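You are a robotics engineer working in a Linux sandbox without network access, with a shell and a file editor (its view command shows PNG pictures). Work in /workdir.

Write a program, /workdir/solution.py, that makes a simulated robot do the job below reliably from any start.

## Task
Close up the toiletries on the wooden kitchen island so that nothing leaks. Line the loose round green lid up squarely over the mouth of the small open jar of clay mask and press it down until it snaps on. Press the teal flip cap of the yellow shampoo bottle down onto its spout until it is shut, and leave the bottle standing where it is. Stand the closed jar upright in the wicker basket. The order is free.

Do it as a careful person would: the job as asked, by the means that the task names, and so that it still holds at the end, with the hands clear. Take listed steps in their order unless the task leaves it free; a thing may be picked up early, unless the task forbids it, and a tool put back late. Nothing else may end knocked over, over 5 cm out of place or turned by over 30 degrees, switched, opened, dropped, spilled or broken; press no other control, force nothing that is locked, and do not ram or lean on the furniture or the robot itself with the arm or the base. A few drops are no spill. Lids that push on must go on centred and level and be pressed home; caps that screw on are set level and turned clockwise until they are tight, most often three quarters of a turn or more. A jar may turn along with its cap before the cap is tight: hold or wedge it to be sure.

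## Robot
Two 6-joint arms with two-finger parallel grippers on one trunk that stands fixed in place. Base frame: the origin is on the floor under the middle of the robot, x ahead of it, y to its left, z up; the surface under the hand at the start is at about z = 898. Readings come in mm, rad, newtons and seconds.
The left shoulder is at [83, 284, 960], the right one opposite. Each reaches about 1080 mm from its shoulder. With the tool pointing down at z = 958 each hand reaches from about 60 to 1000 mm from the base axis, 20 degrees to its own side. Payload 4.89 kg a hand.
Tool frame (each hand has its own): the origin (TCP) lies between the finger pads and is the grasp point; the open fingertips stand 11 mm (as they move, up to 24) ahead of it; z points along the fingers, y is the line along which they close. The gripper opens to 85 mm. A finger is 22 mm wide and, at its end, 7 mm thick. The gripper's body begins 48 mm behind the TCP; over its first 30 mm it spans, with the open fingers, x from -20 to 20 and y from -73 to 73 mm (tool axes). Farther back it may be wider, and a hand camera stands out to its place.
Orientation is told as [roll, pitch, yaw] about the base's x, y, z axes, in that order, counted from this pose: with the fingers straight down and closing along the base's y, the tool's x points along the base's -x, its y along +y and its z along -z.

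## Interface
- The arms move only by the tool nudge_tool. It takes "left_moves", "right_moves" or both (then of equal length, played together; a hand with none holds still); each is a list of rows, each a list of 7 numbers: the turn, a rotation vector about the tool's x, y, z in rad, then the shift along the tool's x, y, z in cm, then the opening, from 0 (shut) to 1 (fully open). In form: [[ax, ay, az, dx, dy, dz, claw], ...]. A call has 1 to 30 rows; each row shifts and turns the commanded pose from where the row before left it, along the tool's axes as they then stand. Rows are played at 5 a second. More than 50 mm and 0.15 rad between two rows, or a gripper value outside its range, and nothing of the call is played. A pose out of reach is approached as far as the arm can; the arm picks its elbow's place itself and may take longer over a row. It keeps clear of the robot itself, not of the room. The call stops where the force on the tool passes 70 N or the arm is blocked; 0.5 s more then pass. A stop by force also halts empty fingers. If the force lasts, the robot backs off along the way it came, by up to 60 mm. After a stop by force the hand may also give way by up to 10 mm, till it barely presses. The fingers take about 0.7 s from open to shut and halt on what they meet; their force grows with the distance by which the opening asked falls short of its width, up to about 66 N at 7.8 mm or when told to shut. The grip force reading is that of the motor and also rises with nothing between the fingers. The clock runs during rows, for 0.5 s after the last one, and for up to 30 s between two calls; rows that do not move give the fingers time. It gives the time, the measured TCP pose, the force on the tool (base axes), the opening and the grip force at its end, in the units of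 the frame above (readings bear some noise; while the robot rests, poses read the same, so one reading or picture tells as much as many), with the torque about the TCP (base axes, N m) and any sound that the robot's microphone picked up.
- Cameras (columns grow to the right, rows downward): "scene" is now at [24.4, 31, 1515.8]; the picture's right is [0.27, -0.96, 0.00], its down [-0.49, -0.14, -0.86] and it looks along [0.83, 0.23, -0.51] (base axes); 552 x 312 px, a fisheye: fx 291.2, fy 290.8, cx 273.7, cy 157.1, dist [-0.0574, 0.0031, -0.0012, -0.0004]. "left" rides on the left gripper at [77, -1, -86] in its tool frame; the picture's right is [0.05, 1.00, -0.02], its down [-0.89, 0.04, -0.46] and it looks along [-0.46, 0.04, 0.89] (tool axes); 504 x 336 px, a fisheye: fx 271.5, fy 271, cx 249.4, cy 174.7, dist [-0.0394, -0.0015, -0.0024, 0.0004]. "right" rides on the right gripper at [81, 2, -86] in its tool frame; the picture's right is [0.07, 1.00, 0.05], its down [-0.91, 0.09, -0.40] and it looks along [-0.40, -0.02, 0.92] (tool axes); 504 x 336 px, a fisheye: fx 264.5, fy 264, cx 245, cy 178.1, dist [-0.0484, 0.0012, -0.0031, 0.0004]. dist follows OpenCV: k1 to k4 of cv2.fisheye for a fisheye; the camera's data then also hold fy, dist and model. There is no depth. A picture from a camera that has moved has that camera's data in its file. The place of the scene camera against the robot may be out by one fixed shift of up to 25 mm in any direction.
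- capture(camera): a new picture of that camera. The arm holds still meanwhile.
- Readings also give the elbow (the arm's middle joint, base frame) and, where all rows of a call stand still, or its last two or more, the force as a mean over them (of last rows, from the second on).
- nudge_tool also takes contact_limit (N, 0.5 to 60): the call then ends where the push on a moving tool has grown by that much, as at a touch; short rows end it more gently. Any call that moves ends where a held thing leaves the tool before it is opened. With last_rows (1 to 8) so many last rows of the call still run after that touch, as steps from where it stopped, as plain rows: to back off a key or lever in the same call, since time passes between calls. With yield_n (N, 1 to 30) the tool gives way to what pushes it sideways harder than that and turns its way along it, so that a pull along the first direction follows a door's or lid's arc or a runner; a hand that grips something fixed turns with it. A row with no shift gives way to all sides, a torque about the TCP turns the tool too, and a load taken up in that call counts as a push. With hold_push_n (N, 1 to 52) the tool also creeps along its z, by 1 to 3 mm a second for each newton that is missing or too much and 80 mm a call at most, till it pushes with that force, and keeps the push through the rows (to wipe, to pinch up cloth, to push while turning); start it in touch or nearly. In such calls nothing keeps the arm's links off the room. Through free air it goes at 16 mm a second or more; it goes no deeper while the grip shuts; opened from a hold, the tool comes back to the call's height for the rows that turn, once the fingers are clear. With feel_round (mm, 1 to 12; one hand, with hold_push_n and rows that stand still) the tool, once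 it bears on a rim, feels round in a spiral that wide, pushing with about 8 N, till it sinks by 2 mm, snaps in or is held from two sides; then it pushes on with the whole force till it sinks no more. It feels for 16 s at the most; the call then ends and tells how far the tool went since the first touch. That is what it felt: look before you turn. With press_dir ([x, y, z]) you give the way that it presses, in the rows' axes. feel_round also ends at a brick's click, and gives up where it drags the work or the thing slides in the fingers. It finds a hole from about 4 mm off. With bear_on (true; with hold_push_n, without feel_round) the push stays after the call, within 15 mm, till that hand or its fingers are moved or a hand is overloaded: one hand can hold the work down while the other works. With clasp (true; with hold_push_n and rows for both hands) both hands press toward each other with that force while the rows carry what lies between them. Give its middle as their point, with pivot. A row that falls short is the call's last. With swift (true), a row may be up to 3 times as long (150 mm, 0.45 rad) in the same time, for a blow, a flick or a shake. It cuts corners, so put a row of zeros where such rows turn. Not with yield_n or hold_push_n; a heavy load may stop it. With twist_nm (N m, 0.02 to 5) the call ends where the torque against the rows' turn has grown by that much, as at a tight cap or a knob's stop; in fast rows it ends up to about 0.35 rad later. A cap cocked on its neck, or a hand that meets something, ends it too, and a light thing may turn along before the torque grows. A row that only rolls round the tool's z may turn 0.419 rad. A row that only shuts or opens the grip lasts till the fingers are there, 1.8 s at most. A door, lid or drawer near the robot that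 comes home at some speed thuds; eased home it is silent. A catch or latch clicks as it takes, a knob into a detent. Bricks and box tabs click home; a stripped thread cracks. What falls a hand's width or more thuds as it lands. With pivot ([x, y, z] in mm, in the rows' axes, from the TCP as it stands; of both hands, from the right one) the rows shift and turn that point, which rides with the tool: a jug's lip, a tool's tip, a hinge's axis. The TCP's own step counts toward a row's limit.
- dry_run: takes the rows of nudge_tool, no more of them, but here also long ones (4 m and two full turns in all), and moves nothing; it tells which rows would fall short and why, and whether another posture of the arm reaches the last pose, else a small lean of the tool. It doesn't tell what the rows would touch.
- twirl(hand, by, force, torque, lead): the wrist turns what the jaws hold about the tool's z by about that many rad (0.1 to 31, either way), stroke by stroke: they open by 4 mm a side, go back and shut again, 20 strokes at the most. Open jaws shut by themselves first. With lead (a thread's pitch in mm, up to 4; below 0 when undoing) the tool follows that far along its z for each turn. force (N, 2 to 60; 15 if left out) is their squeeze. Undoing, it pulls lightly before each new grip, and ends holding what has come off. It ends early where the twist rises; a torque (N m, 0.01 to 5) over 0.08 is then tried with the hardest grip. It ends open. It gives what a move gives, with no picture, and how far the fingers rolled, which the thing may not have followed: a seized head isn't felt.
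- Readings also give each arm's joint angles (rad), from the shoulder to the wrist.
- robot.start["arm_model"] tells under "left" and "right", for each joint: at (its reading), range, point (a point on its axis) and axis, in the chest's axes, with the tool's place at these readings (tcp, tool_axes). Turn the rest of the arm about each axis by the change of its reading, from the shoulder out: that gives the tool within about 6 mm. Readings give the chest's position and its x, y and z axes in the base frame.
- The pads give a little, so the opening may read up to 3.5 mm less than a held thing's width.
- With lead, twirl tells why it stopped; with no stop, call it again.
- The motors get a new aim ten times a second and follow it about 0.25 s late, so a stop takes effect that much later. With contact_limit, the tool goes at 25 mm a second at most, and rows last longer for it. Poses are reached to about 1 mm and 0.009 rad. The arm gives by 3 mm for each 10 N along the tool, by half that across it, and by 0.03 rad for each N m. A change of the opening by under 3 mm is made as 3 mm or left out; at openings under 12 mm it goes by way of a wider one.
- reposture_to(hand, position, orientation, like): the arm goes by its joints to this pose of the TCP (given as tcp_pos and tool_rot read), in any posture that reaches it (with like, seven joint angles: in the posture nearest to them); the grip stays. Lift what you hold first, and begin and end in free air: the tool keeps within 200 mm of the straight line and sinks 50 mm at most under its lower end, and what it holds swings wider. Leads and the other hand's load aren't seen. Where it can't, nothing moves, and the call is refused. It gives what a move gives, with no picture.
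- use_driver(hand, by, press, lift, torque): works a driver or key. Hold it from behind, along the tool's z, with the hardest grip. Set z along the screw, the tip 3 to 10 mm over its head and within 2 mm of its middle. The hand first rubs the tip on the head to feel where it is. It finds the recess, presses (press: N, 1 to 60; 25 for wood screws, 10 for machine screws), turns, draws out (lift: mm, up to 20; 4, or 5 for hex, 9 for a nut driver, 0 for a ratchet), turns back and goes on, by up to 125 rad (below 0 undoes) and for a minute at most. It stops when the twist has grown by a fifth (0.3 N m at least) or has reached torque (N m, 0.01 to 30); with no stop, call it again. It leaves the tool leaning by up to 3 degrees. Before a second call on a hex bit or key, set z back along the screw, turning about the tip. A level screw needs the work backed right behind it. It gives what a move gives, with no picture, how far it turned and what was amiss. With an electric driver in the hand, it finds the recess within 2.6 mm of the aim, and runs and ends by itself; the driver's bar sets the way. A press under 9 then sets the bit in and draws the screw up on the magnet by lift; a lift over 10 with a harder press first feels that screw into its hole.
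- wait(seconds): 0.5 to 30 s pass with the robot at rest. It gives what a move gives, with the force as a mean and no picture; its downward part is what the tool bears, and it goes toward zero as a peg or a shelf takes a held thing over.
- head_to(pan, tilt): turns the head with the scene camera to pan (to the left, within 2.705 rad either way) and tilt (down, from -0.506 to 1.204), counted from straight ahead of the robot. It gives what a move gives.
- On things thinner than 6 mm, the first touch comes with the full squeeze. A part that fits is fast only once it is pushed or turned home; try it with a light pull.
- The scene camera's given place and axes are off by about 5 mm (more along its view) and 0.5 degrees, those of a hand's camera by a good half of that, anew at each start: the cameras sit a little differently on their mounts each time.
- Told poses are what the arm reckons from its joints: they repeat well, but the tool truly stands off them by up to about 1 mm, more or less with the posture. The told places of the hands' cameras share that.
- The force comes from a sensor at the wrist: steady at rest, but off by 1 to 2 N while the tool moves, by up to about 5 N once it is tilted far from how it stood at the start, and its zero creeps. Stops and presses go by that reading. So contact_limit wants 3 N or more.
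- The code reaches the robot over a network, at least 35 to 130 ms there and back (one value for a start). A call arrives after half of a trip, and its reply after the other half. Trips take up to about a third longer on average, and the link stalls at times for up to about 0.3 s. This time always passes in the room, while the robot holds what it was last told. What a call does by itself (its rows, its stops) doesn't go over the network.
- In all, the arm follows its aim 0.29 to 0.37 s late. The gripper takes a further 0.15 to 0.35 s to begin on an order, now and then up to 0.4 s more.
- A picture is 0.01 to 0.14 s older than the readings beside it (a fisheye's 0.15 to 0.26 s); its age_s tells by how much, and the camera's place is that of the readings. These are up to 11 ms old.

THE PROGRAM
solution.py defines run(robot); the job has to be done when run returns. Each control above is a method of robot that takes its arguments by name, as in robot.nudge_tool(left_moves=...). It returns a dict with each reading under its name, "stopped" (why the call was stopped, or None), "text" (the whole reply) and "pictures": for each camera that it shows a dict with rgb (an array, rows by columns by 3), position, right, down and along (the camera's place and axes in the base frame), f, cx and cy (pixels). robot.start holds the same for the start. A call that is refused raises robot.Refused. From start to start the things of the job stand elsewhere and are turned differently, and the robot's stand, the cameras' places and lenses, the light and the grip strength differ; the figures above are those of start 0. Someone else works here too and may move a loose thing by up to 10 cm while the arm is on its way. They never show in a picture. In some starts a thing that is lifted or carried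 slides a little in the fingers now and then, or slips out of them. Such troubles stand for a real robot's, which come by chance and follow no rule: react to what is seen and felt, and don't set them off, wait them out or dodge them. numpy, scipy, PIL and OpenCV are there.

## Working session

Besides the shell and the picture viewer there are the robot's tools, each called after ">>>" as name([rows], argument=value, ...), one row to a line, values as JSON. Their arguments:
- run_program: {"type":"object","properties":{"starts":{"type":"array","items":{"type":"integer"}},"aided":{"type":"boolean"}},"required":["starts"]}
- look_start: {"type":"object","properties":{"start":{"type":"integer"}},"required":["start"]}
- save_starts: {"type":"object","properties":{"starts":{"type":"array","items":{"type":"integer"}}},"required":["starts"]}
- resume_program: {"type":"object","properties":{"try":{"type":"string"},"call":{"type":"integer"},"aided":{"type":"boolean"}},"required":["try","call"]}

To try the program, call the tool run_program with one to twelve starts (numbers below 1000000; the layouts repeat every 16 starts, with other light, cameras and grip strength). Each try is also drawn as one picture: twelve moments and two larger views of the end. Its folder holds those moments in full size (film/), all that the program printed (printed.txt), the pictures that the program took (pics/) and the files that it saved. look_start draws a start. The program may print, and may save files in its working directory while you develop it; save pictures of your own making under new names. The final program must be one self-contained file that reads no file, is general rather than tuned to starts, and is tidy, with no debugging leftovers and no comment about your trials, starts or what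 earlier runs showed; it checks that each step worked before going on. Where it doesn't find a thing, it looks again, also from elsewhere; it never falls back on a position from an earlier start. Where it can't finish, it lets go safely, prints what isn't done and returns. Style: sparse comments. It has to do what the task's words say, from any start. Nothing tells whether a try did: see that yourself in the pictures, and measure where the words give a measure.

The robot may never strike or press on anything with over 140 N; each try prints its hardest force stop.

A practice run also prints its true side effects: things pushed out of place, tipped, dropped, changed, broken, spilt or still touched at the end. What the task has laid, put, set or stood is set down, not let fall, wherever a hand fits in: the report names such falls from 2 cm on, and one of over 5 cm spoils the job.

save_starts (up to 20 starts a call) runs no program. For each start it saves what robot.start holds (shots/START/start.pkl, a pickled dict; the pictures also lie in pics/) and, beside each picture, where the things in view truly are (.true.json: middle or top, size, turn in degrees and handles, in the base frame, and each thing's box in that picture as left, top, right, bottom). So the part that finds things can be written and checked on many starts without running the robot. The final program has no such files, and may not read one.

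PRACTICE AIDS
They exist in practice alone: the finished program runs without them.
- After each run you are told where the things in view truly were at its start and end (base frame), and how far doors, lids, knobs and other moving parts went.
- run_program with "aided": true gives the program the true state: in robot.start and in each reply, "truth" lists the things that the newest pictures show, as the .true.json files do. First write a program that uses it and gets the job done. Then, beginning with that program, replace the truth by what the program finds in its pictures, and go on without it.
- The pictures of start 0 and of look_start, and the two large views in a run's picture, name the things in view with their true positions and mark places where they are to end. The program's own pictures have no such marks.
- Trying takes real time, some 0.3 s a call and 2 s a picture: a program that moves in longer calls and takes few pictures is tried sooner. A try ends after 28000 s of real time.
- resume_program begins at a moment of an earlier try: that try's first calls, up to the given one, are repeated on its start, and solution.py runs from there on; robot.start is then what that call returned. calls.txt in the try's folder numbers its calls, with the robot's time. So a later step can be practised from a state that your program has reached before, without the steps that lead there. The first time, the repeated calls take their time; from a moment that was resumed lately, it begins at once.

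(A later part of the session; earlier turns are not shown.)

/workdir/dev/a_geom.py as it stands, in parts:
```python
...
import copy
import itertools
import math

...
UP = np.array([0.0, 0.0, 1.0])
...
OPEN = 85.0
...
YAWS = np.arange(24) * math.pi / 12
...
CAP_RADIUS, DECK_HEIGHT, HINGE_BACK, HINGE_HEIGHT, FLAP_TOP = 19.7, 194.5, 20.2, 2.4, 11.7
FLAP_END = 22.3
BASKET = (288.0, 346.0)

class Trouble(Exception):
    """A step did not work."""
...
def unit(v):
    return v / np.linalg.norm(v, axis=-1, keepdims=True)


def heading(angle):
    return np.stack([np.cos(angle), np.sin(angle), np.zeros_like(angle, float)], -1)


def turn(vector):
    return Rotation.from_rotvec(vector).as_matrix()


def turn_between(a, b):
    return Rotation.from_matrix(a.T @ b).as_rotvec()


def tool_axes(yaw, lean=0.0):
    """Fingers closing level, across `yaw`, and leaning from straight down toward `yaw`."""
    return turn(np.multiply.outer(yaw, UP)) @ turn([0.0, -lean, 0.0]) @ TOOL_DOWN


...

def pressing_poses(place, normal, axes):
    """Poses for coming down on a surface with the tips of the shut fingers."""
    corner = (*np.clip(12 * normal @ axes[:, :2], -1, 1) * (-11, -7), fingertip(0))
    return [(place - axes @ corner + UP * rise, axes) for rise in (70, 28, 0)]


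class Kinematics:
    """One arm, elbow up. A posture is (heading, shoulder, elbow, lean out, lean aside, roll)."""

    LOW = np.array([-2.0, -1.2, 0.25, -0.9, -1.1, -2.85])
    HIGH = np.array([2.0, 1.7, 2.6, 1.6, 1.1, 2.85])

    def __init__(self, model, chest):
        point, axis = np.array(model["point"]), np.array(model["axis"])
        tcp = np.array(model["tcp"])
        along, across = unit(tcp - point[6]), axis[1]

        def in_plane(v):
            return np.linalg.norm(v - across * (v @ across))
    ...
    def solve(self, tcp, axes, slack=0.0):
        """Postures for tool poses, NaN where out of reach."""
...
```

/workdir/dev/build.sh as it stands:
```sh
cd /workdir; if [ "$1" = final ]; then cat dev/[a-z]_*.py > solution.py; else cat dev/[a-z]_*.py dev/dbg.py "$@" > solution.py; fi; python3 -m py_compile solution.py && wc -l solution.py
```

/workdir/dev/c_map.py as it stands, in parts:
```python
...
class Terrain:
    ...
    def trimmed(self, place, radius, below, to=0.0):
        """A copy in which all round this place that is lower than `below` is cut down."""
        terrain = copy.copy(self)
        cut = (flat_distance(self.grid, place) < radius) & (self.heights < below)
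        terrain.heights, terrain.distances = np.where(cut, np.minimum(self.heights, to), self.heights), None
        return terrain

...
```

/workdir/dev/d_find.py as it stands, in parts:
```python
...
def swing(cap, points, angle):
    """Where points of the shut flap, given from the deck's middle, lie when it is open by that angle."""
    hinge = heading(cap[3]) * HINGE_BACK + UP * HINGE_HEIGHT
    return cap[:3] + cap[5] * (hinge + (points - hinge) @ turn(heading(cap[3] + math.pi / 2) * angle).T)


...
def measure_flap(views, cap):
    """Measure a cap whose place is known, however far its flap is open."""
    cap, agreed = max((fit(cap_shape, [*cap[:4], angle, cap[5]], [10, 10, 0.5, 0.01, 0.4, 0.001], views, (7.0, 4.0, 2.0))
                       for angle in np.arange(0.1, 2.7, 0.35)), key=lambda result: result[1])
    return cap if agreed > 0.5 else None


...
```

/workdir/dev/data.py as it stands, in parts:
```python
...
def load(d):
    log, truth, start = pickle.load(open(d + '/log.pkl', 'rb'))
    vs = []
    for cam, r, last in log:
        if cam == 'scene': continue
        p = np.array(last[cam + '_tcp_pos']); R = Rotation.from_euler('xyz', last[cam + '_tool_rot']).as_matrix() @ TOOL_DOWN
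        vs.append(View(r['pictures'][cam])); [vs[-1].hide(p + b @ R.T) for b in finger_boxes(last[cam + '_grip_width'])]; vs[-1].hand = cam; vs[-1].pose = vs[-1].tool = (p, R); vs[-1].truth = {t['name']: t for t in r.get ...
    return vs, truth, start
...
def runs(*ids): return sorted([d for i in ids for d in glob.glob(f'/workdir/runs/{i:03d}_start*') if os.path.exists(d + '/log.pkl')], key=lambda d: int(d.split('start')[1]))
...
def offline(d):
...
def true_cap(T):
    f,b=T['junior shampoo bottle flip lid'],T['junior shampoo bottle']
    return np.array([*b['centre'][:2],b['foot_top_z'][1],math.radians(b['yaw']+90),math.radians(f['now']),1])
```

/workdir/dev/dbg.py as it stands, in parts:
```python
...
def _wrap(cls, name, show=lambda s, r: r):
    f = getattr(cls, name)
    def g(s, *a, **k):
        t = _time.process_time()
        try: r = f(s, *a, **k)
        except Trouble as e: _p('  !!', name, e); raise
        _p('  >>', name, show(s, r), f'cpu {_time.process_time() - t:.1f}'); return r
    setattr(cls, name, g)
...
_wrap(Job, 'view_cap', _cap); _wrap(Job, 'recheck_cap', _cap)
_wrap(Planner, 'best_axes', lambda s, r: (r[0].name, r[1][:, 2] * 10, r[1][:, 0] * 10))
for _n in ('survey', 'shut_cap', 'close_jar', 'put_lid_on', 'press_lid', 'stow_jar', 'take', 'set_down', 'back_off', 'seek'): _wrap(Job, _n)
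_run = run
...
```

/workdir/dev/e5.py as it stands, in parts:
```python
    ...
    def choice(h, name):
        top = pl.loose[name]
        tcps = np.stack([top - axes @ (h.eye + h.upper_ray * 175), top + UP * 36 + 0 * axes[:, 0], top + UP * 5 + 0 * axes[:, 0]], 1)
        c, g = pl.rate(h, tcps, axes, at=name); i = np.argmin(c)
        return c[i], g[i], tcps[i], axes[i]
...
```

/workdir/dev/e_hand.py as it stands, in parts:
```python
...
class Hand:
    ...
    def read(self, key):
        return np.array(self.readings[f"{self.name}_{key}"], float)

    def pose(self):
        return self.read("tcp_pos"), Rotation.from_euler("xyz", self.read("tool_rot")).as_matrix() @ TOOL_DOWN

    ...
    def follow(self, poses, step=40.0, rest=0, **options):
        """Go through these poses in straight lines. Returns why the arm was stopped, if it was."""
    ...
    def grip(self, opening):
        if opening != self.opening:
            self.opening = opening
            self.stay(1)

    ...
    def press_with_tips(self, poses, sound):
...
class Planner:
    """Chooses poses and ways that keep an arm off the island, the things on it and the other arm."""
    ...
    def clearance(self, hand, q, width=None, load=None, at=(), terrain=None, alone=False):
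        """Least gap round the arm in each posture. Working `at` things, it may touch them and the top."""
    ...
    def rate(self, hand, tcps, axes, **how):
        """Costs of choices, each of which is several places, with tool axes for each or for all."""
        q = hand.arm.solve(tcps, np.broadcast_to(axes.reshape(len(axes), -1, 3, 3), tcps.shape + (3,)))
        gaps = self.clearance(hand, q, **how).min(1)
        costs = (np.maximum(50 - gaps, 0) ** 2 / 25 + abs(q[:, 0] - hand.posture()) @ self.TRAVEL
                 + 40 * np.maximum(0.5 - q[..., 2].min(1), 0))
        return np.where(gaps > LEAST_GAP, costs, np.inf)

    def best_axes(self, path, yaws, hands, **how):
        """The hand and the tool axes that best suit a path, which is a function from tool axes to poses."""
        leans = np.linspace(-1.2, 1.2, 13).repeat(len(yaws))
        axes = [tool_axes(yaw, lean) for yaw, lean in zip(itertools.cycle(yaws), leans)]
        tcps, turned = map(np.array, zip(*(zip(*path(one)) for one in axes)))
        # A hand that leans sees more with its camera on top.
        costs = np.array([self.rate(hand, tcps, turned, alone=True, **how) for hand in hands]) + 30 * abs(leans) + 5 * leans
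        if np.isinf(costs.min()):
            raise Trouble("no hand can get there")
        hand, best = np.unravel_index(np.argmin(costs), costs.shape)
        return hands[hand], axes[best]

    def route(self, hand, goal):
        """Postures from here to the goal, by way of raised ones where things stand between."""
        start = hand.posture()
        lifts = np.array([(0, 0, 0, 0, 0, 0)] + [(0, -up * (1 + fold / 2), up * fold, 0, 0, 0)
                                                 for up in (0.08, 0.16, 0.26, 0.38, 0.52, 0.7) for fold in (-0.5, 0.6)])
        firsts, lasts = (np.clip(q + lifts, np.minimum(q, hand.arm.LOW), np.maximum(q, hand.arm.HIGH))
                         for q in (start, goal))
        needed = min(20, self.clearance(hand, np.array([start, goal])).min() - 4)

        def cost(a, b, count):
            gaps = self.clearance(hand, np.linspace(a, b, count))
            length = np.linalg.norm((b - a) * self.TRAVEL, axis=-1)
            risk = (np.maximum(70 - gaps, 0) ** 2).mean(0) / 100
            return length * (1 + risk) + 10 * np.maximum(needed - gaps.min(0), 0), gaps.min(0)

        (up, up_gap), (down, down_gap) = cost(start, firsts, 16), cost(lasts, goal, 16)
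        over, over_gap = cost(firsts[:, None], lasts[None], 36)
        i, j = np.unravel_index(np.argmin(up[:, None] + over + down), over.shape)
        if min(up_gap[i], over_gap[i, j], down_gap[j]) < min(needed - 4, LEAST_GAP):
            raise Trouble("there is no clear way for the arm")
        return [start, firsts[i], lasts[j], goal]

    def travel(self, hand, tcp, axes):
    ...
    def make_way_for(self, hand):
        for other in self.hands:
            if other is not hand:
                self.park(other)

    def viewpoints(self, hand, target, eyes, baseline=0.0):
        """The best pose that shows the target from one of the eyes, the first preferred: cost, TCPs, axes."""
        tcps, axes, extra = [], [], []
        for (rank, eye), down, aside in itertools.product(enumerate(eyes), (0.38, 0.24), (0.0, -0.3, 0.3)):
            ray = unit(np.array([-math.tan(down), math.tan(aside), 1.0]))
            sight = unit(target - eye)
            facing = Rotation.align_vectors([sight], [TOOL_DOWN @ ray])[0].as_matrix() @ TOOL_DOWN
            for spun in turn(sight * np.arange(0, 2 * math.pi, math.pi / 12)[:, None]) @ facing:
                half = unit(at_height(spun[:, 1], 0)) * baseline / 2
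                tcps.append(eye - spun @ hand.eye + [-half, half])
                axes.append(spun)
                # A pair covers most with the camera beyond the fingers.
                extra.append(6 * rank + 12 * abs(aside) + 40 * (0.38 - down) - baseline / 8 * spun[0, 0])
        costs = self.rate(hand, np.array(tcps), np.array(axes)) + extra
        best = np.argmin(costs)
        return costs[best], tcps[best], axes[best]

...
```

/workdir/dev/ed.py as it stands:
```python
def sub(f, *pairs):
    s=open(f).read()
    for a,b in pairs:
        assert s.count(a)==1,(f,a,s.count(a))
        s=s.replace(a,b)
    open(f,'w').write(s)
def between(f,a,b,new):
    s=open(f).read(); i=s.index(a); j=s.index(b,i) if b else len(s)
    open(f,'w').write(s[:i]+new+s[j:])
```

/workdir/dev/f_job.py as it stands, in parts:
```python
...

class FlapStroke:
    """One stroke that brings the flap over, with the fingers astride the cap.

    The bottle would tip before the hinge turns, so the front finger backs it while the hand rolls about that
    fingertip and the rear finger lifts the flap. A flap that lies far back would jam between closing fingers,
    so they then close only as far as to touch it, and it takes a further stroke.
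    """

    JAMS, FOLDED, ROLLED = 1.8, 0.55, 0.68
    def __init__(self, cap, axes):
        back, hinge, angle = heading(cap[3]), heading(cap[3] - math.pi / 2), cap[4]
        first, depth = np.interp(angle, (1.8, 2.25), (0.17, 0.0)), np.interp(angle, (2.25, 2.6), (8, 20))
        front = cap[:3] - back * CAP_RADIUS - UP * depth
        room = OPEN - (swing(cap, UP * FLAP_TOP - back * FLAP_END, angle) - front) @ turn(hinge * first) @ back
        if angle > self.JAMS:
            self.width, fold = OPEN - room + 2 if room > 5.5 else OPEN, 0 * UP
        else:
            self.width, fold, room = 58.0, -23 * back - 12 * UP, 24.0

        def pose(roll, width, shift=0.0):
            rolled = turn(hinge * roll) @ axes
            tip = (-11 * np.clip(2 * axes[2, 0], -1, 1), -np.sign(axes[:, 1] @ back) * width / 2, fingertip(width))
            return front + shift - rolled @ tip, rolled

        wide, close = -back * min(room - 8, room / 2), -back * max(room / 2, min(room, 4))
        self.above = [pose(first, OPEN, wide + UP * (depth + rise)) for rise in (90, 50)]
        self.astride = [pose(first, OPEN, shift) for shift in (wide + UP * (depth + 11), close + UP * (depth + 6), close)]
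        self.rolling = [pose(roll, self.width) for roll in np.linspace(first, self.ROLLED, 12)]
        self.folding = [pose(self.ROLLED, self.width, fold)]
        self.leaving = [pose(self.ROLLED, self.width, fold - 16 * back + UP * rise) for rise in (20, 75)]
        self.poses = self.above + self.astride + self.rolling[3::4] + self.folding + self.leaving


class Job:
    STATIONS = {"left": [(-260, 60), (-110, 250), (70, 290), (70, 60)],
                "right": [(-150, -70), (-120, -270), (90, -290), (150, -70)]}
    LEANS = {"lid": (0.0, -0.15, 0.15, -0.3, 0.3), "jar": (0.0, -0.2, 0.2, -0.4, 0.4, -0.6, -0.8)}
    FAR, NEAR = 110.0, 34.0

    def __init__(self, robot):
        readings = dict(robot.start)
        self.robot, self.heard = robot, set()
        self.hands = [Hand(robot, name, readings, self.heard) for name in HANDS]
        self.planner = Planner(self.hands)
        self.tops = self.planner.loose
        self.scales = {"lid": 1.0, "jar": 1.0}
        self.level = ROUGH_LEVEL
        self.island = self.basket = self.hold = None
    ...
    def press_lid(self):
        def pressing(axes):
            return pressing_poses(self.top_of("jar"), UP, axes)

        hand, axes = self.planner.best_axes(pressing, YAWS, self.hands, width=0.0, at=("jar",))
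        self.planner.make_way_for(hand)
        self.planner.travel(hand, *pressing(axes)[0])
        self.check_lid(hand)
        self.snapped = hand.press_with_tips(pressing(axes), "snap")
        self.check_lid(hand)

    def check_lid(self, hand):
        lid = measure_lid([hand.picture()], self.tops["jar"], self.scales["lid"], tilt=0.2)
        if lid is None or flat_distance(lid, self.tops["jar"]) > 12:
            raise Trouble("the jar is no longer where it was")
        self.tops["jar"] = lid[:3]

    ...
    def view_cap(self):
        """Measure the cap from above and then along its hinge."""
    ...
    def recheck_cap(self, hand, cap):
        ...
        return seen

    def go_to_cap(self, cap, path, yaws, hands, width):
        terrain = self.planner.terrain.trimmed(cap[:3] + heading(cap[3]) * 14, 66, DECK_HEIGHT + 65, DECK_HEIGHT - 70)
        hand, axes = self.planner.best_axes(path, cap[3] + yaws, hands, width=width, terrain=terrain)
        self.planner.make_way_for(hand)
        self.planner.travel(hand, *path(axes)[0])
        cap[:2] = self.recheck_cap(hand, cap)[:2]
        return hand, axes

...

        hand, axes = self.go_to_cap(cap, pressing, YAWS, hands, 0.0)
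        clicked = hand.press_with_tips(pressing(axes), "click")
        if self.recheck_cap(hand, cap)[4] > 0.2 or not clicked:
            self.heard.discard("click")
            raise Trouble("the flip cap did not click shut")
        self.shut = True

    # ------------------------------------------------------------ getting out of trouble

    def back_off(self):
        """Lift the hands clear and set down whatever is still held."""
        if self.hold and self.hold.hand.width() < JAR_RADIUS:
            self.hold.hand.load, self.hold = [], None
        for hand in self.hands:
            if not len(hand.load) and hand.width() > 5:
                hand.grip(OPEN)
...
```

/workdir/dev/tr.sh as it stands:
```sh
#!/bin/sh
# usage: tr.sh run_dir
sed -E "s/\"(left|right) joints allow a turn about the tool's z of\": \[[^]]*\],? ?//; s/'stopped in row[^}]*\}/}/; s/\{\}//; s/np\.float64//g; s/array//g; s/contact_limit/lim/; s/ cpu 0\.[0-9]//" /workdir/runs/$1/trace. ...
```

View /tmp/m.png

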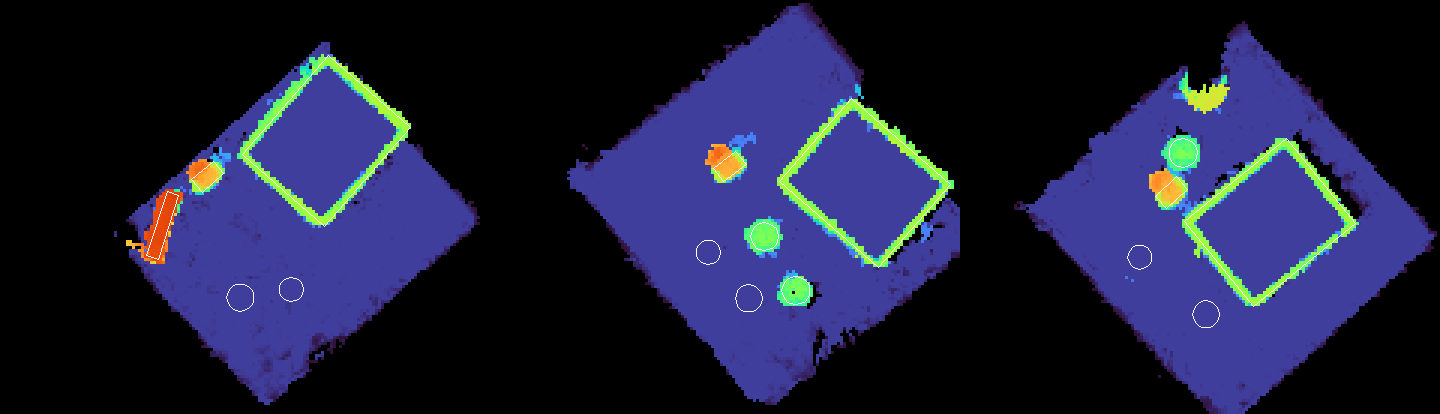

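```bash
cd /workdir && cat > /tmp/plan3.py <<'EOF'
exec(open('/workdir/dev/data.py').read())
seen=set()
for d in runs(12,10,9,7):
    n=int(d.split('start')[1])
    if n in seen: continue
    seen.add(n)
    try: job,vs,T=offline(d); cap=true_cap(T)
    except Exception as e: print(n,e); continue
    terrain=job.planner.terrain.trimmed(cap[:3]+heading(cap[3])*14,66,DECK_HEIGHT+65,DECK_HEIGHT-70)
    L=np.arange(-0.8,1.61,0.1); out=[]
    for h in job.hands:
        for sg in (1,-1):
            ax=np.array([tool_axes(cap[3]+(sg<0)*math.pi,sg*l) for l in L])
            G=np.array([swing(cap,UP*7,a) for a in (cap[4],1.35,0.45)])
            tc=G[None]-ax[:,None,:,2]*10
            q=h.arm.solve(tc,np.broadcast_to(ax[:,None],tc.shape+(3,)))
            g=job.planner.clearance(h,q,width=70,terrain=terrain,alone=True).min(1)
            out.append(h.name[0]+'bt'[sg<0]+' '+''.join(' ' if np.isinf(x) else 'x' if x<4 else '.' if x<20 else '#' for x in g))
    print(f'{n:3d}','|'.join(out))
EOF
python3 /tmp/plan3.py
```

```text
  0 lb          ############### |lt          #############   |rb                          |rt                          
  1 lb                          |lt                          |rb               #######xxx |rt               #####      
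  4 lb             #####.xx     |lt             #####.xx     |rb             ########.xxx |rt             ####         
  5 lb                  ##.     |lt                  ###     |rb               #####.xxxx |rt               ####       
  6 lb ....##################   |lt ....##################   |rb                  ######. |rt                          
  8 lb                   ##     |lt                   ##     |rb            #########.xxx |rt            #######       
 11 lb #######################  |lt ######################   |rb                  ###.xxx |rt                          
 12 lb     #################    |lt     #################    |rb                ########. |rt                          
 13 lb                          |lt                          |rb                #####.xxx |rt                ####      
 14 lb             ############ |lt             ##########   |rb                          |rt                          
 17 lb                          |lt                          |rb              #######.xxx |rt              ######      
 18 lb               #########. |lt               ########   |rb                          |rt                          
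 19 lb               ########## |lt               ########   |rb                          |rt                          
 20 lb             #####.xx     |lt             #####.xx     |rb             ########.xxx |rt             ####         
 21 lb                  #.x     |lt                  ###     |rb               ####.xxxxx |rt               ####       
 23 lb             #########xxx |lt             #########x   |rb                     xxxx |rt                          
 24 lb                   ##     |lt                   ##     |rb            #########.xxx |rt            #######       
 25 lb                 ####     |lt                 ####     |rb               ######.xxx |rt               ####       
 26 lb                          |lt                          |rb                 .....xxx |rt                 .        
 28 lb     #################    |lt     #################    |rb                ########. |rt                          
 29 lb                          |lt                          |rb                #####.xxx |rt                ####      
103 lb             #########xxx |lt             #########x   |rb                     xxxx |rt                          
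106 lb                          |lt                          |rb                 .....xxx |rt                 .        
115 lb               #########. |lt               ########   |rb                          |rt                          
```

```bash
cd /workdir && cp dev/f_job.py bak/f_job_pinch.py && python3 - <<'EOF'
exec(open('/workdir/dev/ed.py').read())
H='/workdir/dev/e_hand.py'; J='/workdir/dev/f_job.py'; A='/workdir/dev/a_geom.py'; G='/workdir/dev/dbg.py'
between(J,'class FlapStroke:','class Job:','')
sub(A,('FLAP_END = 22.3\n',''),
('def pressing_poses(place, normal, axes):','def pressing_poses(place, normal, axes, aside=0.0):'),
('''    return [(place - axes @ corner + UP * rise, axes) for rise in (70, 28, 0)]''',
 '''    return [(place - axes @ corner + shift, axes) for shift in (aside + UP * 70, aside + UP * 32, 0)]'''))
between(H,'    def best_axes(self','    def route(self','''    def best_path(self, paths, yaws, hands, **how):
        """Choose a hand, a path and its tool axes. `paths` maps functions from tool axes to poses onto extra costs."""
        leans = np.linspace(-1.3, 1.3, 27).repeat(len(yaws))
        axes = [tool_axes(yaw, lean) for yaw, lean in zip(itertools.cycle(yaws), leans)]
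        choices = []
        for path, extra in paths.items():
            tcps, turned = map(np.array, zip(*(zip(*path(one)) for one in axes)))
            for hand in hands:
                # A hand that leans sees more with its camera on top.
                costs = self.rate(hand, tcps, turned, alone=True, **how) + 30 * abs(leans) + 5 * leans + extra
                choices.append((costs.min(), hand, path, axes[costs.argmin()]))
        cost, hand, path, axes = min(choices, key=lambda choice: choice[0])
        if np.isinf(cost):
            raise Trouble("no hand can get there")
        return hand, functools.partial(path, axes)

''')
sub(A,('import itertools\n','import functools\nimport itertools\n'))
between(J,'    def go_to_cap(self','    # ------------------------------------------------------------ getting out','''    def go_to_cap(self, cap, paths, yaws, width):
        terrain = self.planner.terrain.trimmed(cap[:3] + heading(cap[3]) * 14, 66, DECK_HEIGHT + 65, DECK_HEIGHT - 60)
        hand, path = self.planner.best_path(paths, cap[3] + yaws, self.hands, width=width, terrain=terrain)
        self.planner.make_way_for(hand)
        self.planner.travel(hand, *path()[0])
        cap[:2] = self.recheck_cap(hand, cap)[:2]
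        return hand, path

    def fold_flap(self, cap):
        """Take the flap by its sides and turn it about its hinge, stroke by stroke: a push would tip the bottle."""
        def stroke(sweep, axes):
            angles = np.linspace(cap[4], max(cap[4] - sweep, self.FOLDED), 6)
            rolled = turn(np.outer(angles - angles[-1], heading(cap[3] + math.pi / 2))) @ axes
            poses = [(swing(cap, UP * 7, angle) - 14 * one[:, 2], one)
                     for angle, one in [*zip(angles, rolled), (self.FOLDED, rolled[0]), (self.FOLDED, axes)]]
            return [(cap[:3] + UP * 90 - 14 * axes[:, 2], axes), *poses]

        def move(poses):
            if hand.follow(poses, 4, contact_limit=12):
                raise Trouble("the hand met something at the flip cap")

        strokes = {functools.partial(stroke, sweep): 12 * math.ceil((cap[4] - self.FOLDED) / sweep)
                   for sweep in (0.75, 0.6, 0.45, 0.3, 0.2)}
        hand, path = self.go_to_cap(cap, strokes, YAWS[::12], self.ASTRIDE)
        hand.grip(self.ASTRIDE)
        move(path()[6:7])
        for _ in range(14):
            move(path()[6:0:-1])
            cap[[0, 1, 4]] = self.recheck_cap(hand, cap)[[0, 1, 4]]
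            poses = path()[1:7]
            move(poses[:1])
            hand.grip(2 * CAP_RADIUS - 3)
            move(poses)
            hand.grip(self.ASTRIDE)
            cap[4] -= np.linalg.norm(turn_between(poses[0][1], poses[-1][1]))
            if cap[4] < self.FOLDED + 0.05:
                break
        hand.follow(path()[:1], 8)

    def shut_cap(self):
        cap = self.view_cap()
        if cap[4] > self.FOLDED + 0.15:
            self.fold_flap(cap)

        def pressing(axes):
            back = heading(cap[3])
            return pressing_poses(cap[:3] - 10 * back + UP * (FLAP_TOP + 2), unit(UP + 0.09 * back), axes, 16 * back)

        hand, path = self.go_to_cap(cap, {pressing: 0}, YAWS, 0.0)
        if self.recheck_cap(hand, cap)[4] > self.FOLDED + 0.25:
            raise Trouble("the flap did not come over")
        clicked = hand.press_with_tips(path(), "click")
        if self.recheck_cap(hand, cap)[4] > 0.2 or not clicked:
            self.heard.discard("click")
            raise Trouble("the flip cap did not click shut")
        self.shut = True

''')
sub(J,('''        hand, axes = self.planner.best_axes(pressing, YAWS, self.hands, width=0.0, at=("jar",))
        self.planner.make_way_for(hand)
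        self.planner.travel(hand, *pressing(axes)[0])
        self.check_lid(hand)
        self.snapped = hand.press_with_tips(pressing(axes), "snap")''','''        hand, path = self.planner.best_path({pressing: 0}, YAWS, self.hands, width=0.0, at=("jar",))
        self.planner.make_way_for(hand)
        self.planner.travel(hand, *path()[0])
        self.check_lid(hand)
        self.snapped = hand.press_with_tips(path(), "snap")'''),
('''    FAR, NEAR = 110.0, 34.0
''','''    FAR, NEAR = 110.0, 34.0
    ASTRIDE, FOLDED = 62.0, 0.55
'''))
sub(G,("_wrap(Planner, 'best_axes', lambda s, r: (r[0].name, r[1][:, 2] * 10, r[1][:, 0] * 10))","_wrap(Planner, 'best_path', lambda s, r: (r[0].name, r[1].args[-1][:, 2] * 10, r[1].args[-1][:, 0] * 10, r[1].args[:-1]))"))
EOF
sh dev/build.sh
```

```text
1422 solution.py
```

>>> run_program(starts=[20,21,26,29], aided=true)

```text
start 20: the program ran to its end; ended at 770 s after 449 calls; force stops 0; side effects: none; picture: runs/016_start20/film.png
truly, at the start (base frame, mm): clay mask jar middle [653.0, -119.0, 917.0], turned -74.0 degrees; junior shampoo bottle flip lid middle [856.0, 63.0, 1101.0], turned to 131.2 degrees (shut 0.0, open 150.0); cart basket top [912.0, -259.0, 899.0], turned 120.0 degrees; lid middle [530.0, -87.0, 897.0], turned -46.0 degrees; spaghetti box middle [676.0, 113.0, 1023.0], turned -115.0 degrees
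truly, at the end (base frame, mm): clay mask jar middle [848.0, -273.0, 923.0], turned -179.0 degrees; junior shampoo bottle flip lid middle [867.0, 73.0, 1109.0], turned to 71.6 degrees (shut 0.0, open 150.0); cart basket top [912.0, -259.0, 899.0], turned 120.0 degrees
truly, parts that move: junior shampoo bottle flip lid turns from 0 (shut) to 150 (open) degrees: 131.2 at the start, 71.6 to 131.3 on the way, 71.6 at the end; left island basket slides from 0 (shut) to 240 (open) mm: 0 at the start, 0 to 0 on the way, 0 at the end; right island basket slides from 0 (shut) to 240 (open) mm: 0 at the start, 0 to 0 on the way, 0 at the end
Trouble in trying to shut the flip cap: the shampoo bottle is no longer where it was
Trouble in trying to shut the flip cap: no hand can get there
Trouble in trying to shut the flip cap: the shampoo bottle is no longer where it was
Trouble in trying to shut the flip cap: the hand met something at the flip cap
Trouble in trying to shut the flip cap: the flip cap is not in sight
Not done: shut the flip cap

start 21: the program ran to its end; ended at 691 s after 411 calls; force stops 0; side effects: none; picture: runs/016_start21/film.png
truly, at the start (base frame, mm): clay mask jar middle [710.0, 116.0, 921.0], turned 6.0 degrees; junior shampoo bottle flip lid middle [912.0, 59.0, 1101.0], turned to 146.3 degrees (shut 0.0, open 150.0); cart basket top [802.0, -231.0, 903.0], turned -141.0 degrees; lid middle [558.0, -60.0, 902.0], turned -45.0 degrees
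truly, at the end (base frame, mm): clay mask jar middle [801.0, -272.0, 927.0], turned -24.0 degrees; junior shampoo bottle flip lid middle [912.0, 59.0, 1101.0], turned to 146.3 degrees (shut 0.0, open 150.0); cart basket top [802.0, -231.0, 903.0], turned -141.0 degrees
truly, parts that move: junior shampoo bottle flip lid turns from 0 (shut) to 150 (open) degrees: 146.3 at the start, 146.3 to 146.3 on the way, 146.3 at the end; right island basket slides from 0 (shut) to 240 (open) mm: 0 at the start, 0 to 0 on the way, 0 at the end; left island basket slides from 0 (shut) to 240 (open) mm: 0 at the start, 0 to 0 on the way, 0 at the end
Trouble in trying to shut the flip cap: the arm fell short of its aim
Trouble in trying to shut the flip cap: the arm fell short of its aim
Trouble in trying to shut the flip cap: the arm fell short of its aim
Trouble in trying to shut the flip cap: the arm fell short of its aim
Trouble in trying to shut the flip cap: the arm fell short of its aim
Not done: shut the flip cap

start 26: the program ran to its end; ended at 702 s after 396 calls; force stops 0; side effects: none; picture: runs/016_start26/film.png
truly, at the start (base frame, mm): clay mask jar middle [624.0, -181.0, 921.0], turned 176.0 degrees; junior shampoo bottle flip lid middle [947.0, 61.0, 1112.0], turned to 103.3 degrees (shut 0.0, open 150.0); cart basket top [1020.0, -274.0, 902.0], turned 49.0 degrees; lid middle [602.0, -45.0, 901.0], turned -54.0 degrees
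truly, at the end (base frame, mm): clay mask jar middle [991.0, -225.0, 927.0], turned -168.0 degrees; junior shampoo bottle flip lid middle [945.0, 61.0, 1097.0], turned to -0.0 degrees (shut 0.0, open 150.0); cart basket top [1020.0, -274.0, 902.0], turned 49.0 degrees
truly, parts that move: junior shampoo bottle flip lid turns from 0 (shut) to 150 (open) degrees: 103.3 at the start, -0 to 103.5 on the way, -0 at the end; left island basket slides from 0 (shut) to 240 (open) mm: 0 at the start, 0 to 0 on the way, 0 at the end; right island basket slides from 0 (shut) to 240 (open) mm: 0 at the start, 0 to 0 on the way, 0 at the end
Trouble in trying to shut the flip cap: the shampoo bottle is no longer where it was
Trouble in trying to shut the flip cap: the shampoo bottle is no longer where it was
Trouble in trying to shut the flip cap: the flip cap is not in sight
Trouble in trying to shut the flip cap: the flip cap is not in sight
Done.

start 29: the program ran to its end; ended at 729 s after 453 calls; force stops 0; side effects: none; picture: runs/016_start29/film.png
truly, at the start (base frame, mm): clay mask jar middle [723.0, -13.0, 925.0], turned -12.0 degrees; junior shampoo bottle flip lid middle [982.0, -46.0, 1107.0], turned to 139.2 degrees (shut 0.0, open 150.0); pineapple can middle [621.0, -246.0, 955.0], turned 84.0 degrees; lid middle [600.0, -121.0, 905.0], turned -47.0 degrees; sliced beets can middle [765.0, -163.0, 955.0], turned 106.0 degrees
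truly, at the end (base frame, mm): clay mask jar middle [848.0, -488.0, 931.0], turned 3.0 degrees; junior shampoo bottle flip lid middle [982.0, -46.0, 1107.0], turned to 139.2 degrees (shut 0.0, open 150.0); cart basket top [914.0, -449.0, 906.0], turned 135.0 degrees
truly, parts that move: junior shampoo bottle flip lid turns from 0 (shut) to 150 (open) degrees: 139.2 at the start, 139.2 to 139.2 on the way, 139.2 at the end; left island basket slides from 0 (shut) to 240 (open) mm: 0 at the start, 0 to 0 on the way, 0 at the end; right island basket slides from 0 (shut) to 240 (open) mm: 0 at the start, 0 to 0 on the way, 0 at the end
Trouble in trying to shut the flip cap: the hand met something at the flip cap
Trouble in trying to shut the flip cap: the shampoo bottle is no longer where it was
Trouble in trying to shut the flip cap: the hand met something at the flip cap
Trouble in trying to shut the flip cap: the hand met something at the flip cap
Trouble in trying to shut the flip cap: the hand met something at the flip cap
Not done: shut the flip cap
```

```bash
cd /workdir && for s in 20 21 26 29; do echo "== $s"; dev/tr.sh 016_start$s | sed -E 's/lid\[[^]]*\] t[0-9]+ //; s/jar\[[^]]*\] t[0-9]+ //' | awk '/view_cap/{f=1} f{print} /shut_cap/{if(f) exit}' | cut -c1-190; done
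```

```text
== 20
  >> view_cap (([ 827.7,   39.3, 1086.2]), ([ 40.3, 129.5]), (0.994)) cpu 1.4
  >> best_path ('right', ([ 6.8,  5.8, -4.5]), ([-3.5, -2.9, -8.9]), (0.6,))
63 t104 l 23  [ 329.5  519.3 1339.7] F [ 0.  -0.4 -0.6] w 85.2  
64 t110 r 27  [ 818.2   30.3 1182.7] F [0.8 1.2 1.3] w 85.2  
66 pic 18 bot[827.0, 39.0, 990.0] t0 flap[856.0, 63.0, 1101.0] t131.2
  >> recheck_cap (([ 826.9,   39.5, 1086.3]), ([ 40.4, 121. ]), (0.994))
67 t113 r 1  [ 818.4   29.9 1182.6] F [1.1 0.9 1.3] w 62.4  
68 t118 r 19 {'lim': 12} [ 837.9   49.  1113.1] F [0.8 1.6 1.3] w 62.1  
69 t120 r 6 {'lim': 12} [ 849.3   58.8 1112.8] F [0.5 0.2 1.3] w 62.1  
71 pic 19 bot[827.0, 39.0, 990.0] t0 flap[856.0, 63.0, 1101.0] t131.2
  >> recheck_cap (([ 825.9,   38.8, 1087.4]), ([ 40.3, 124. ]), (0.994))
72 t122 r 1 {'lim': 12} [ 847.7   57.1 1114.9] F [1.1 0.9 0.9] w 62.4  
73 t124 r 1  [ 847.8   57.  1115.1] F [1.3 0.9 1.4] w 40.8  
74 t126 r 6 {'lim': 12} [ 834.9   46.4 1116.5] F [1.5 1.6 3.8] w 40.8  
75 t127 r 1  [ 835.3   47.  1114.9] F [1.3 1.  1. ] w 62.1  
76 t130 r 9 {'lim': 12} [ 838.5   50.4 1121.9] F [1.  1.  1.2] w 62.1  
78 pic 20 bot[842.0, 50.0, 990.0] t0 flap[864.0, 69.0, 1108.0] t102.7
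  !! recheck_cap the shampoo bottle is no longer where it was
  !! shut_cap the shampoo bottle is no longer where it was
== 21
  >> view_cap (([ 881.9,   31.6, 1090.7]), ([ 41.5, 146.6]), (1.0)) cpu 1.4
  >> best_path ('left', ([ 7. ,  6.2, -3.6]), ([2.7, 2.4, 9.3]), (0.3,))
62 t96 l 23  [ 846.8   52.3 1289. ] F [-0.6  1.2 -1.8] w 85.1 {'left hand out of reach, approached as far as the arm can': "row 18 (row 18: the arm would meet the robot's body; short by 4.0 
  !! shut_cap the arm fell short of its aim
== 26
  >> view_cap (([ 924.6,   42.4, 1091.4]), ([ 41.4, 103. ]), (0.995)) cpu 1.4
  >> best_path ('right', ([ 7. ,  6.2, -3.6]), ([-2.7, -2.4, -9.3]), (0.45,))
63 t106 l 26  [ 330.   518.9 1341.1] F [ 0.2 -0.1  0.4] w 85.2  
64 t113 r 30  [ 915.9   33.3 1186.1] F [-0.6 -2.  -4.9] w 85.2  
66 pic 18 bot[925.0, 42.0, 994.0] t0 flap[947.0, 61.0, 1112.0] t103.3
  >> recheck_cap (([ 927.1,   43. , 1090.5]), ([41.4, 78.5]), (0.995))
67 t116 r 1  [ 916.2   33.  1185.6] F [-0.7 -2.1 -4.9] w 62.3  
68 t120 r 18 {'lim': 12} [ 932.7   47.4 1118.8] F [-0.9 -2.  -4.9] w 62.3  
69 t122 r 6 {'lim': 12} [ 942.    55.8 1122.4] F [-1.3 -0.6 -2.9] w 62.3  
71 pic 19 bot[925.0, 42.0, 994.0] t0 flap[947.0, 61.0, 1112.0] t103.3
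  >> recheck_cap (([ 924. ,   41.3, 1091.9]), ([41.5, 99.5]), (0.995))
72 t124 r 2 {'lim': 12} [ 937.7   53.5 1123. ] F [-1.  -1.1 -2.5] w 62.3  
73 t126 r 1  [ 937.6   53.5 1123.3] F [ 0.2 -1.  -0.5] w 40.9  
74 t128 r 6 {'lim': 12} [ 928.5   45.5 1119.7] F [ 0.3 -1.8 -2.6] w 40.9  
75 t130 r 1  [ 928.5   45.5 1119.7] F [-0.7 -2.1 -4.6] w 62.3  
76 t132 r 8 {'lim': 12} [ 930.3   46.9 1123.9] F [-1.  -0.8 -2.9] w 62.3  
78 pic 20 bot[928.0, 45.0, 994.0] t0 flap[944.0, 58.0, 1114.0] t79.2
  >> recheck_cap (([ 927.4,   44.3, 1091.8]), ([41.5, 76.9]), (0.995))
79 t134 r 2 {'lim': 12} [ 935.3   51.7 1124.6] F [-1.6 -0.9 -2.9] w 62.3  
80 t136 r 1  [ 935.6   51.2 1124.4] F [-1.7 -0.3 -3.1] w 40.9  
81 t138 r 6 {'lim': 12} [ 925.6   42.9 1118. ] F [-0.5 -1.3 -2.8] w 40.9  
82 t139 r 1  [ 925.3   43.  1117. ] F [-0.5 -2.2 -4.9] w 62.3  
83 t141 r 7 {'lim': 12} [ 928.1   44.7 1120.9] F [-1.1 -1.1 -3.6] w 62.3  
85 pic 21 bot[935.0, 51.0, 994.0] t0 flap[944.0, 58.0, 1112.0] t55.5
  !! recheck_cap the shampoo bottle is no longer where it was
  !! shut_cap the shampoo bottle is no longer where it was
== 29
  >> view_cap (([ 951.4,  -69.6, 1093.9]), ([ 37.6, 137.3]), (0.998)) cpu 1.1
  >> best_path ('right', ([ 7.1,  5.4, -4.5]), ([-3.6, -2.8, -8.9]), (0.45,))
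63 t92 r 24  [ 941.3  -77.9 1190.1] F [ 1.5  2.2 -3.3] w 85.0  
65 pic 18 bot[952.0, -70.0, 998.0] t0 flap[982.0, -46.0, 1107.0] t139.2
  >> recheck_cap (([ 950.6,  -70.8, 1094.5]), ([ 37.3, 134.9]), (0.998))
66 t95 r 1  [ 941.3  -77.9 1190.2] F [ 1.6  2.2 -3.1] w 62.4  
67 t99 r 20 {'lim': 12} [ 966.4  -57.8 1120.2] F [ 2.   1.2 -2.7] w 62.4  
68 t101 r 6 {'lim': 12} [ 973.8  -53.1 1117.6] F [ 0.5  1.2 -2.8] w 62.0  
70 pic 19 bot[952.0, -70.0, 998.0] t0 flap[982.0, -46.0, 1107.0] t139.2
  >> recheck_cap (([ 950.8,  -70.5, 1094.1]), ([ 37.6, -67.3]), (0.998))
71 t105 r 15 {'lim': 12} [ 966.6  -57.2 1110. ] F [ 1.8  1.7 -4.1] w 62.4 {'the right forearm leant on something, up to 31 N': '', 'stops so far': 1} stopped in row 6 (right hand): the arm w
  !! shut_cap the hand met something at the flip cap
```

```bash
cd /workdir && grep -h "out of reach" runs/016_start21/trace.txt | head -2 | cut -c1-600; cat > /tmp/p4.py <<'EOF'
exec(open('/workdir/dev/data.py').read())
job,vs,T=offline('/workdir/runs/012_start21'); h=job.hands[0]
ax=tool_axes(math.radians(41.5)+math.pi,-1.2); print(h.arm.solve(np.array([872,23,1186.]),ax))
R={}
for d in runs(12,10,9,7,6,5):
    n=int(d.split('start')[1])
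    if n in R: continue
    log,T,st=pickle.load(open(d+'/log.pkl','rb'))
    R[n]=' '.join(f"{k.split()[-1]}{[int(x) for x in t['centre'][:2]]}h{t['foot_top_z'][1]-t['foot_top_z'][0]:.0f}" for k,t in sorted(T.items()) if 'foot_top_z' in t and t['foot_top_z'][0]>880 and t['centre'][0]<1400 and not any(w in k for w in('lid','clay','shampoo','basket')))
for n in sorted(R,key=lambda k:(k%16,k)): print(n,R[n].replace(', ',','),end=' | ')
EOF
python3 /tmp/p4.py
```

```text
62 t96 l 23  [ 846.8   52.3 1289. ] F [-0.6  1.2 -1.8] w 85.1 {'left hand out of reach, approached as far as the arm can': "row 18 (row 18: the arm would meet the robot's body; short by 4.0 mm and 0.035 rad)"} 
120 t186 l 19  [ 865.7   41.  1236.2] F [-0.4  1.6 -1.1] w 85.1 {'left hand out of reach, approached as far as the arm can': "row 16 (row 16: the arm would meet the robot's body; short by 3.0 mm and 0.035 rad)"} 
[-0.54  1.02  0.47  0.65  1.1   2.28]
0 can[851,-352]h110 can[716,-343]h122 | 16 can[851,-352]h110 can[716,-343]h122 | 1 can[689,-118]h110 | 17 can[689,-118]h110 | 2 can[728,-529]h122 | 18 can[728,-529]h122 | 114 can[728,-529]h122 | 3 can[695,-324]h122 | 19 can[695,-324]h122 | 115 can[695,-324]h122 | 4 canister[833,244]h160 box[676,113]h260 | 20 canister[833,244]h160 box[676,113]h260 | 5 can[988,1]h110 canister[1166,-55]h170 | 21 can[988,1]h110 canister[1166,-55]h170 | 6 can[792,279]h122 | 7 tub[722,-4]h140 | 23 tub[722,-4]h140 | 103 tub[722,-3]h140 | 8 can[1032,-48]h122 | 24 can[1032,-48]h122 | 104 can[1032,-48]h122 | 9 can[676,-64]h110 | 25 can[676,-64]h110 | 10 cookbook[795,162]h250 | 26 cookbook[795,162]h250 | 106 cookbook[795,162]h250 | 11 penne[869,384]h220 | 12 canister[655,-216]h170 mug[641,218]h95 box[782,-425]h220 | 28 canister[655,-216]h170 mug[641,218]h95 box[782,-425]h220 | 13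 can[621,-246]h110 can[765,-163]h110 | 29 can[621,-246]h110 can[765,-163]h110 | 109 can[621,-246]h110 can[765,-163]h110 | 14 can[648,-212]h110 box[855,-440]h170 | 110 can[648,-212]h110 box[855,-440]h170 | 15 can[842,-382]h110 | 
```

```bash
cd /workdir && cp dev/f_job.py bak/f_job_sidegrip.py && python3 - <<'EOF'
exec(open('/workdir/dev/ed.py').read())
H='/workdir/dev/e_hand.py'; J='/workdir/dev/f_job.py'; A='/workdir/dev/a_geom.py'; G='/workdir/dev/dbg.py'; D='/workdir/dev/d_find.py'
old=open('/workdir/bak/f_job_pinch.py').read()
cls=old[old.index('class FlapStroke:'):old.index('class Job:')]
sub(J,('class Job:\n',cls+'class Job:\n'),("    ASTRIDE, FOLDED = 62.0, 0.55\n",""),
('''        self.above = [pose(first, OPEN, wide + UP * (depth + rise)) for rise in (90, 50)]
''','''        self.above = [pose(first + more, OPEN, wide + UP * (depth + rise)) for more, rise in ((0.4, 70), (0.15, 42))]
'''),
("for rise in (20, 75)]","for rise in (20, 70)]"))
sub(A,('BASKET = (288.0','FLAP_END = 22.3\nBASKET = (288.0'),('-0.9, -1.1, -2.85','-0.9, -0.9, -2.85'),('1.6, 1.1, 2.85','1.6, 0.9, 2.85'))
between(J,'    def fold_flap(self','        def pressing(axes):\n            back','''    def fold_flap(self, cap):
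        hand, axes = self.go_to_cap(cap, lambda axes: FlapStroke(cap, axes).poses, YAWS[6::12], OPEN)

        def move(poses):
            if hand.follow(poses, 4, contact_limit=8):
                raise Trouble("the hand met something at the flip cap")

        move(FlapStroke(cap, axes).above)
        cap[:2] = self.recheck_cap(hand, cap)[:2]
        stroke = FlapStroke(cap, axes)
        move(stroke.astride)
        self.recheck_cap(hand, cap)
        hand.grip(stroke.width)
        move(stroke.rolling)
        hand.follow(stroke.folding, 3, contact_limit=6)
        hand.grip(OPEN)
        hand.follow(stroke.leaving, 8)
        cap[4] = self.recheck_cap(hand, cap)[4]

    def shut_cap(self):
        cap = self.view_cap()
        for _ in range(5):
            if cap[4] > FlapStroke.FOLDED:
                self.fold_flap(cap)
        if cap[4] > FlapStroke.FOLDED:
            raise Trouble("the flap did not come over")

''')
sub(J,('''    def go_to_cap(self, cap, paths, yaws, width):''','''    def go_to_cap(self, cap, path, yaws, width):'''),
('DECK_HEIGHT + 65, DECK_HEIGHT - 60)','DECK_HEIGHT + 65, DECK_HEIGHT - 70)'),
('''        hand, path = self.planner.best_path(paths, cap[3] + yaws, self.hands, width=width, terrain=terrain)
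        self.planner.make_way_for(hand)
        self.planner.travel(hand, *path()[0])
        cap[:2] = self.recheck_cap(hand, cap)[:2]
        return hand, path
''','''        hand, axes = self.planner.begin(path, cap[3] + yaws, width=width, terrain=terrain)
        cap[:2] = self.recheck_cap(hand, cap)[:2]
        return hand, axes
'''),
('''        hand, path = self.go_to_cap(cap, {pressing: 0}, YAWS, 0.0)
        if self.recheck_cap(hand, cap)[4] > self.FOLDED + 0.25:
            raise Trouble("the flap did not come over")
        clicked = hand.press_with_tips(path(), "click")
''','''        hand, axes = self.go_to_cap(cap, pressing, YAWS, 0.0)
        clicked = hand.press_with_tips(pressing(axes), "click")
'''),
('''        hand, path = self.planner.best_path({pressing: 0}, YAWS, self.hands, width=0.0, at=("jar",))
        self.planner.make_way_for(hand)
        self.planner.travel(hand, *path()[0])
        self.check_lid(hand)
        self.snapped = hand.press_with_tips(path(), "snap")''','''        hand, axes = self.planner.begin(pressing, YAWS, width=0.0, at=("jar",))
        self.check_lid(hand)
        self.snapped = hand.press_with_tips(pressing(axes), "snap")'''))
between(H,'    def best_path(self','    def route(self','')
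sub(H,('''    def viewpoints(self''','''    def begin(self, path, yaws, **how):
        """Choose the hand and the tool axes for a path, a function from tool axes to poses, and go to its start."""
        leans = np.linspace(-1.4, 1.4, 29).repeat(len(yaws))
        axes = [tool_axes(yaw, lean) for yaw, lean in zip(itertools.cycle(yaws), leans)]
        tcps, turned = map(np.array, zip(*(zip(*path(one)) for one in axes)))
        # A hand that leans sees more with its camera on top.
        costs = [self.rate(hand, tcps, turned, alone=True, **how) for hand in self.hands] + 30 * abs(leans) + 5 * leans
        if np.isinf(costs.min()):
            raise Trouble("no hand can get there")
        which, best = np.unravel_index(np.argmin(costs), costs.shape)
        self.make_way_for(self.hands[which])
        self.travel(self.hands[which], tcps[best, 0], turned[best, 0])
        return self.hands[which], axes[best]

    def viewpoints(self'''))
sub(D,('''    return cap if agreed > 0.5 else None
''','''    cap[4] = np.clip(cap[4], 0, 2.62)
    return cap if agreed > 0.5 else None
'''))
between(G,"_wrap(Planner, 'best_path'","for _n in","_wrap(Planner, 'begin', lambda s, r: (r[0].name, r[1][:, 2] * 10, r[1][:, 0] * 10))\n")
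EOF
cat > dev/caponly.py <<'EOF'
Job.undone = lambda s, f=Job.undone: [x for x in f(s) if 'cap' in x[0] and s.surveys < 2]
EOF
cat > /tmp/plan.py <<'EOF'
exec(open('/workdir/dev/data.py').read())
Planner.travel=lambda *a:None; Planner.make_way_for=lambda *a:None
for d in runs(12,10)+[x for x in runs(7) if x.endswith('t14')]:
    job,vs,T=offline(d); cap=true_cap(T); out=[]
    terrain=job.planner.terrain.trimmed(cap[:3]+heading(cap[3])*14,66,DECK_HEIGHT+65,DECK_HEIGHT-70)
    for a in (cap[4],1.85,1.7):
        cap[4]=a
        try:
            h,ax=job.planner.begin(lambda x:FlapStroke(cap,x).poses,cap[3]+YAWS[6::12],width=OPEN,terrain=terrain)
            P=FlapStroke(cap,ax).poses; q=h.arm.solve(np.array([p for p,_ in P]),np.array([r for _,r in P]))
            out.append(f"{h.name[0]} {-math.asin(ax[2,0]):+.1f} gap {job.planner.clearance(h,q,width=OPEN,terrain=terrain,alone=True).min():.0f} elb {q[:,2].min():.2f}")
        except Trouble: out.append('NONE')
    print(d[-7:],out)
EOF
python3 /tmp/plan.py; sh dev/build.sh dev/caponly.py
```

```text
_start0 ['l -0.0 gap 58 elb 0.62', 'l -0.0 gap 58 elb 0.65', 'l -0.0 gap 55 elb 0.69']
_start6 ['l -0.1 gap 11 elb 1.13', 'l -0.0 gap 20 elb 1.33', 'l -0.0 gap 22 elb 1.35']
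start11 ['l -0.0 gap 55 elb 1.38', 'l -0.0 gap 56 elb 1.47', 'l -0.0 gap 54 elb 1.49']
start17 ['l -0.6 gap 60 elb 0.57', 'l -0.5 gap 60 elb 0.47', 'l -0.5 gap 57 elb 0.50']
start18 ['l -0.5 gap 56 elb 0.59', 'l -0.5 gap 56 elb 0.59', 'l -0.4 gap 53 elb 0.46']
start19 ['l -0.5 gap 56 elb 0.50', 'l -0.4 gap 56 elb 0.56', 'l -0.4 gap 55 elb 0.60']
start20 ['l -0.2 gap 47 elb 0.36', 'l -0.2 gap 48 elb 0.55', 'l -0.1 gap 47 elb 0.32']
start21 ['l -0.5 gap 46 elb 0.53', 'l -0.4 gap 49 elb 0.49', 'l -0.4 gap 28 elb 0.52']
start23 ['l -0.4 gap 45 elb 0.54', 'l -0.3 gap 56 elb 0.60', 'l -0.2 gap 54 elb 0.45']
start24 ['l -0.5 gap 58 elb 0.46', 'l -0.5 gap 60 elb 0.59', 'l -0.5 gap 58 elb 0.61']
start25 ['l -0.4 gap 61 elb 0.49', 'l -0.4 gap 61 elb 0.59', 'l -0.4 gap 56 elb 0.61']
start26 ['l -0.5 gap 18 elb 0.38', 'l -0.5 gap 18 elb 0.36', 'NONE']
start28 ['l -0.0 gap 60 elb 0.97', 'l -0.0 gap 60 elb 0.97', 'l -0.0 gap 55 elb 0.98']
start29 ['l -1.1 gap 56 elb 0.51', 'l -1.0 gap 61 elb 0.52', 'l -1.0 gap 58 elb 0.54']
start14 ['l -0.2 gap 82 elb 0.49', 'l -0.2 gap 82 elb 0.48', 'l -0.2 gap 81 elb 0.52']
1441 solution.py
```

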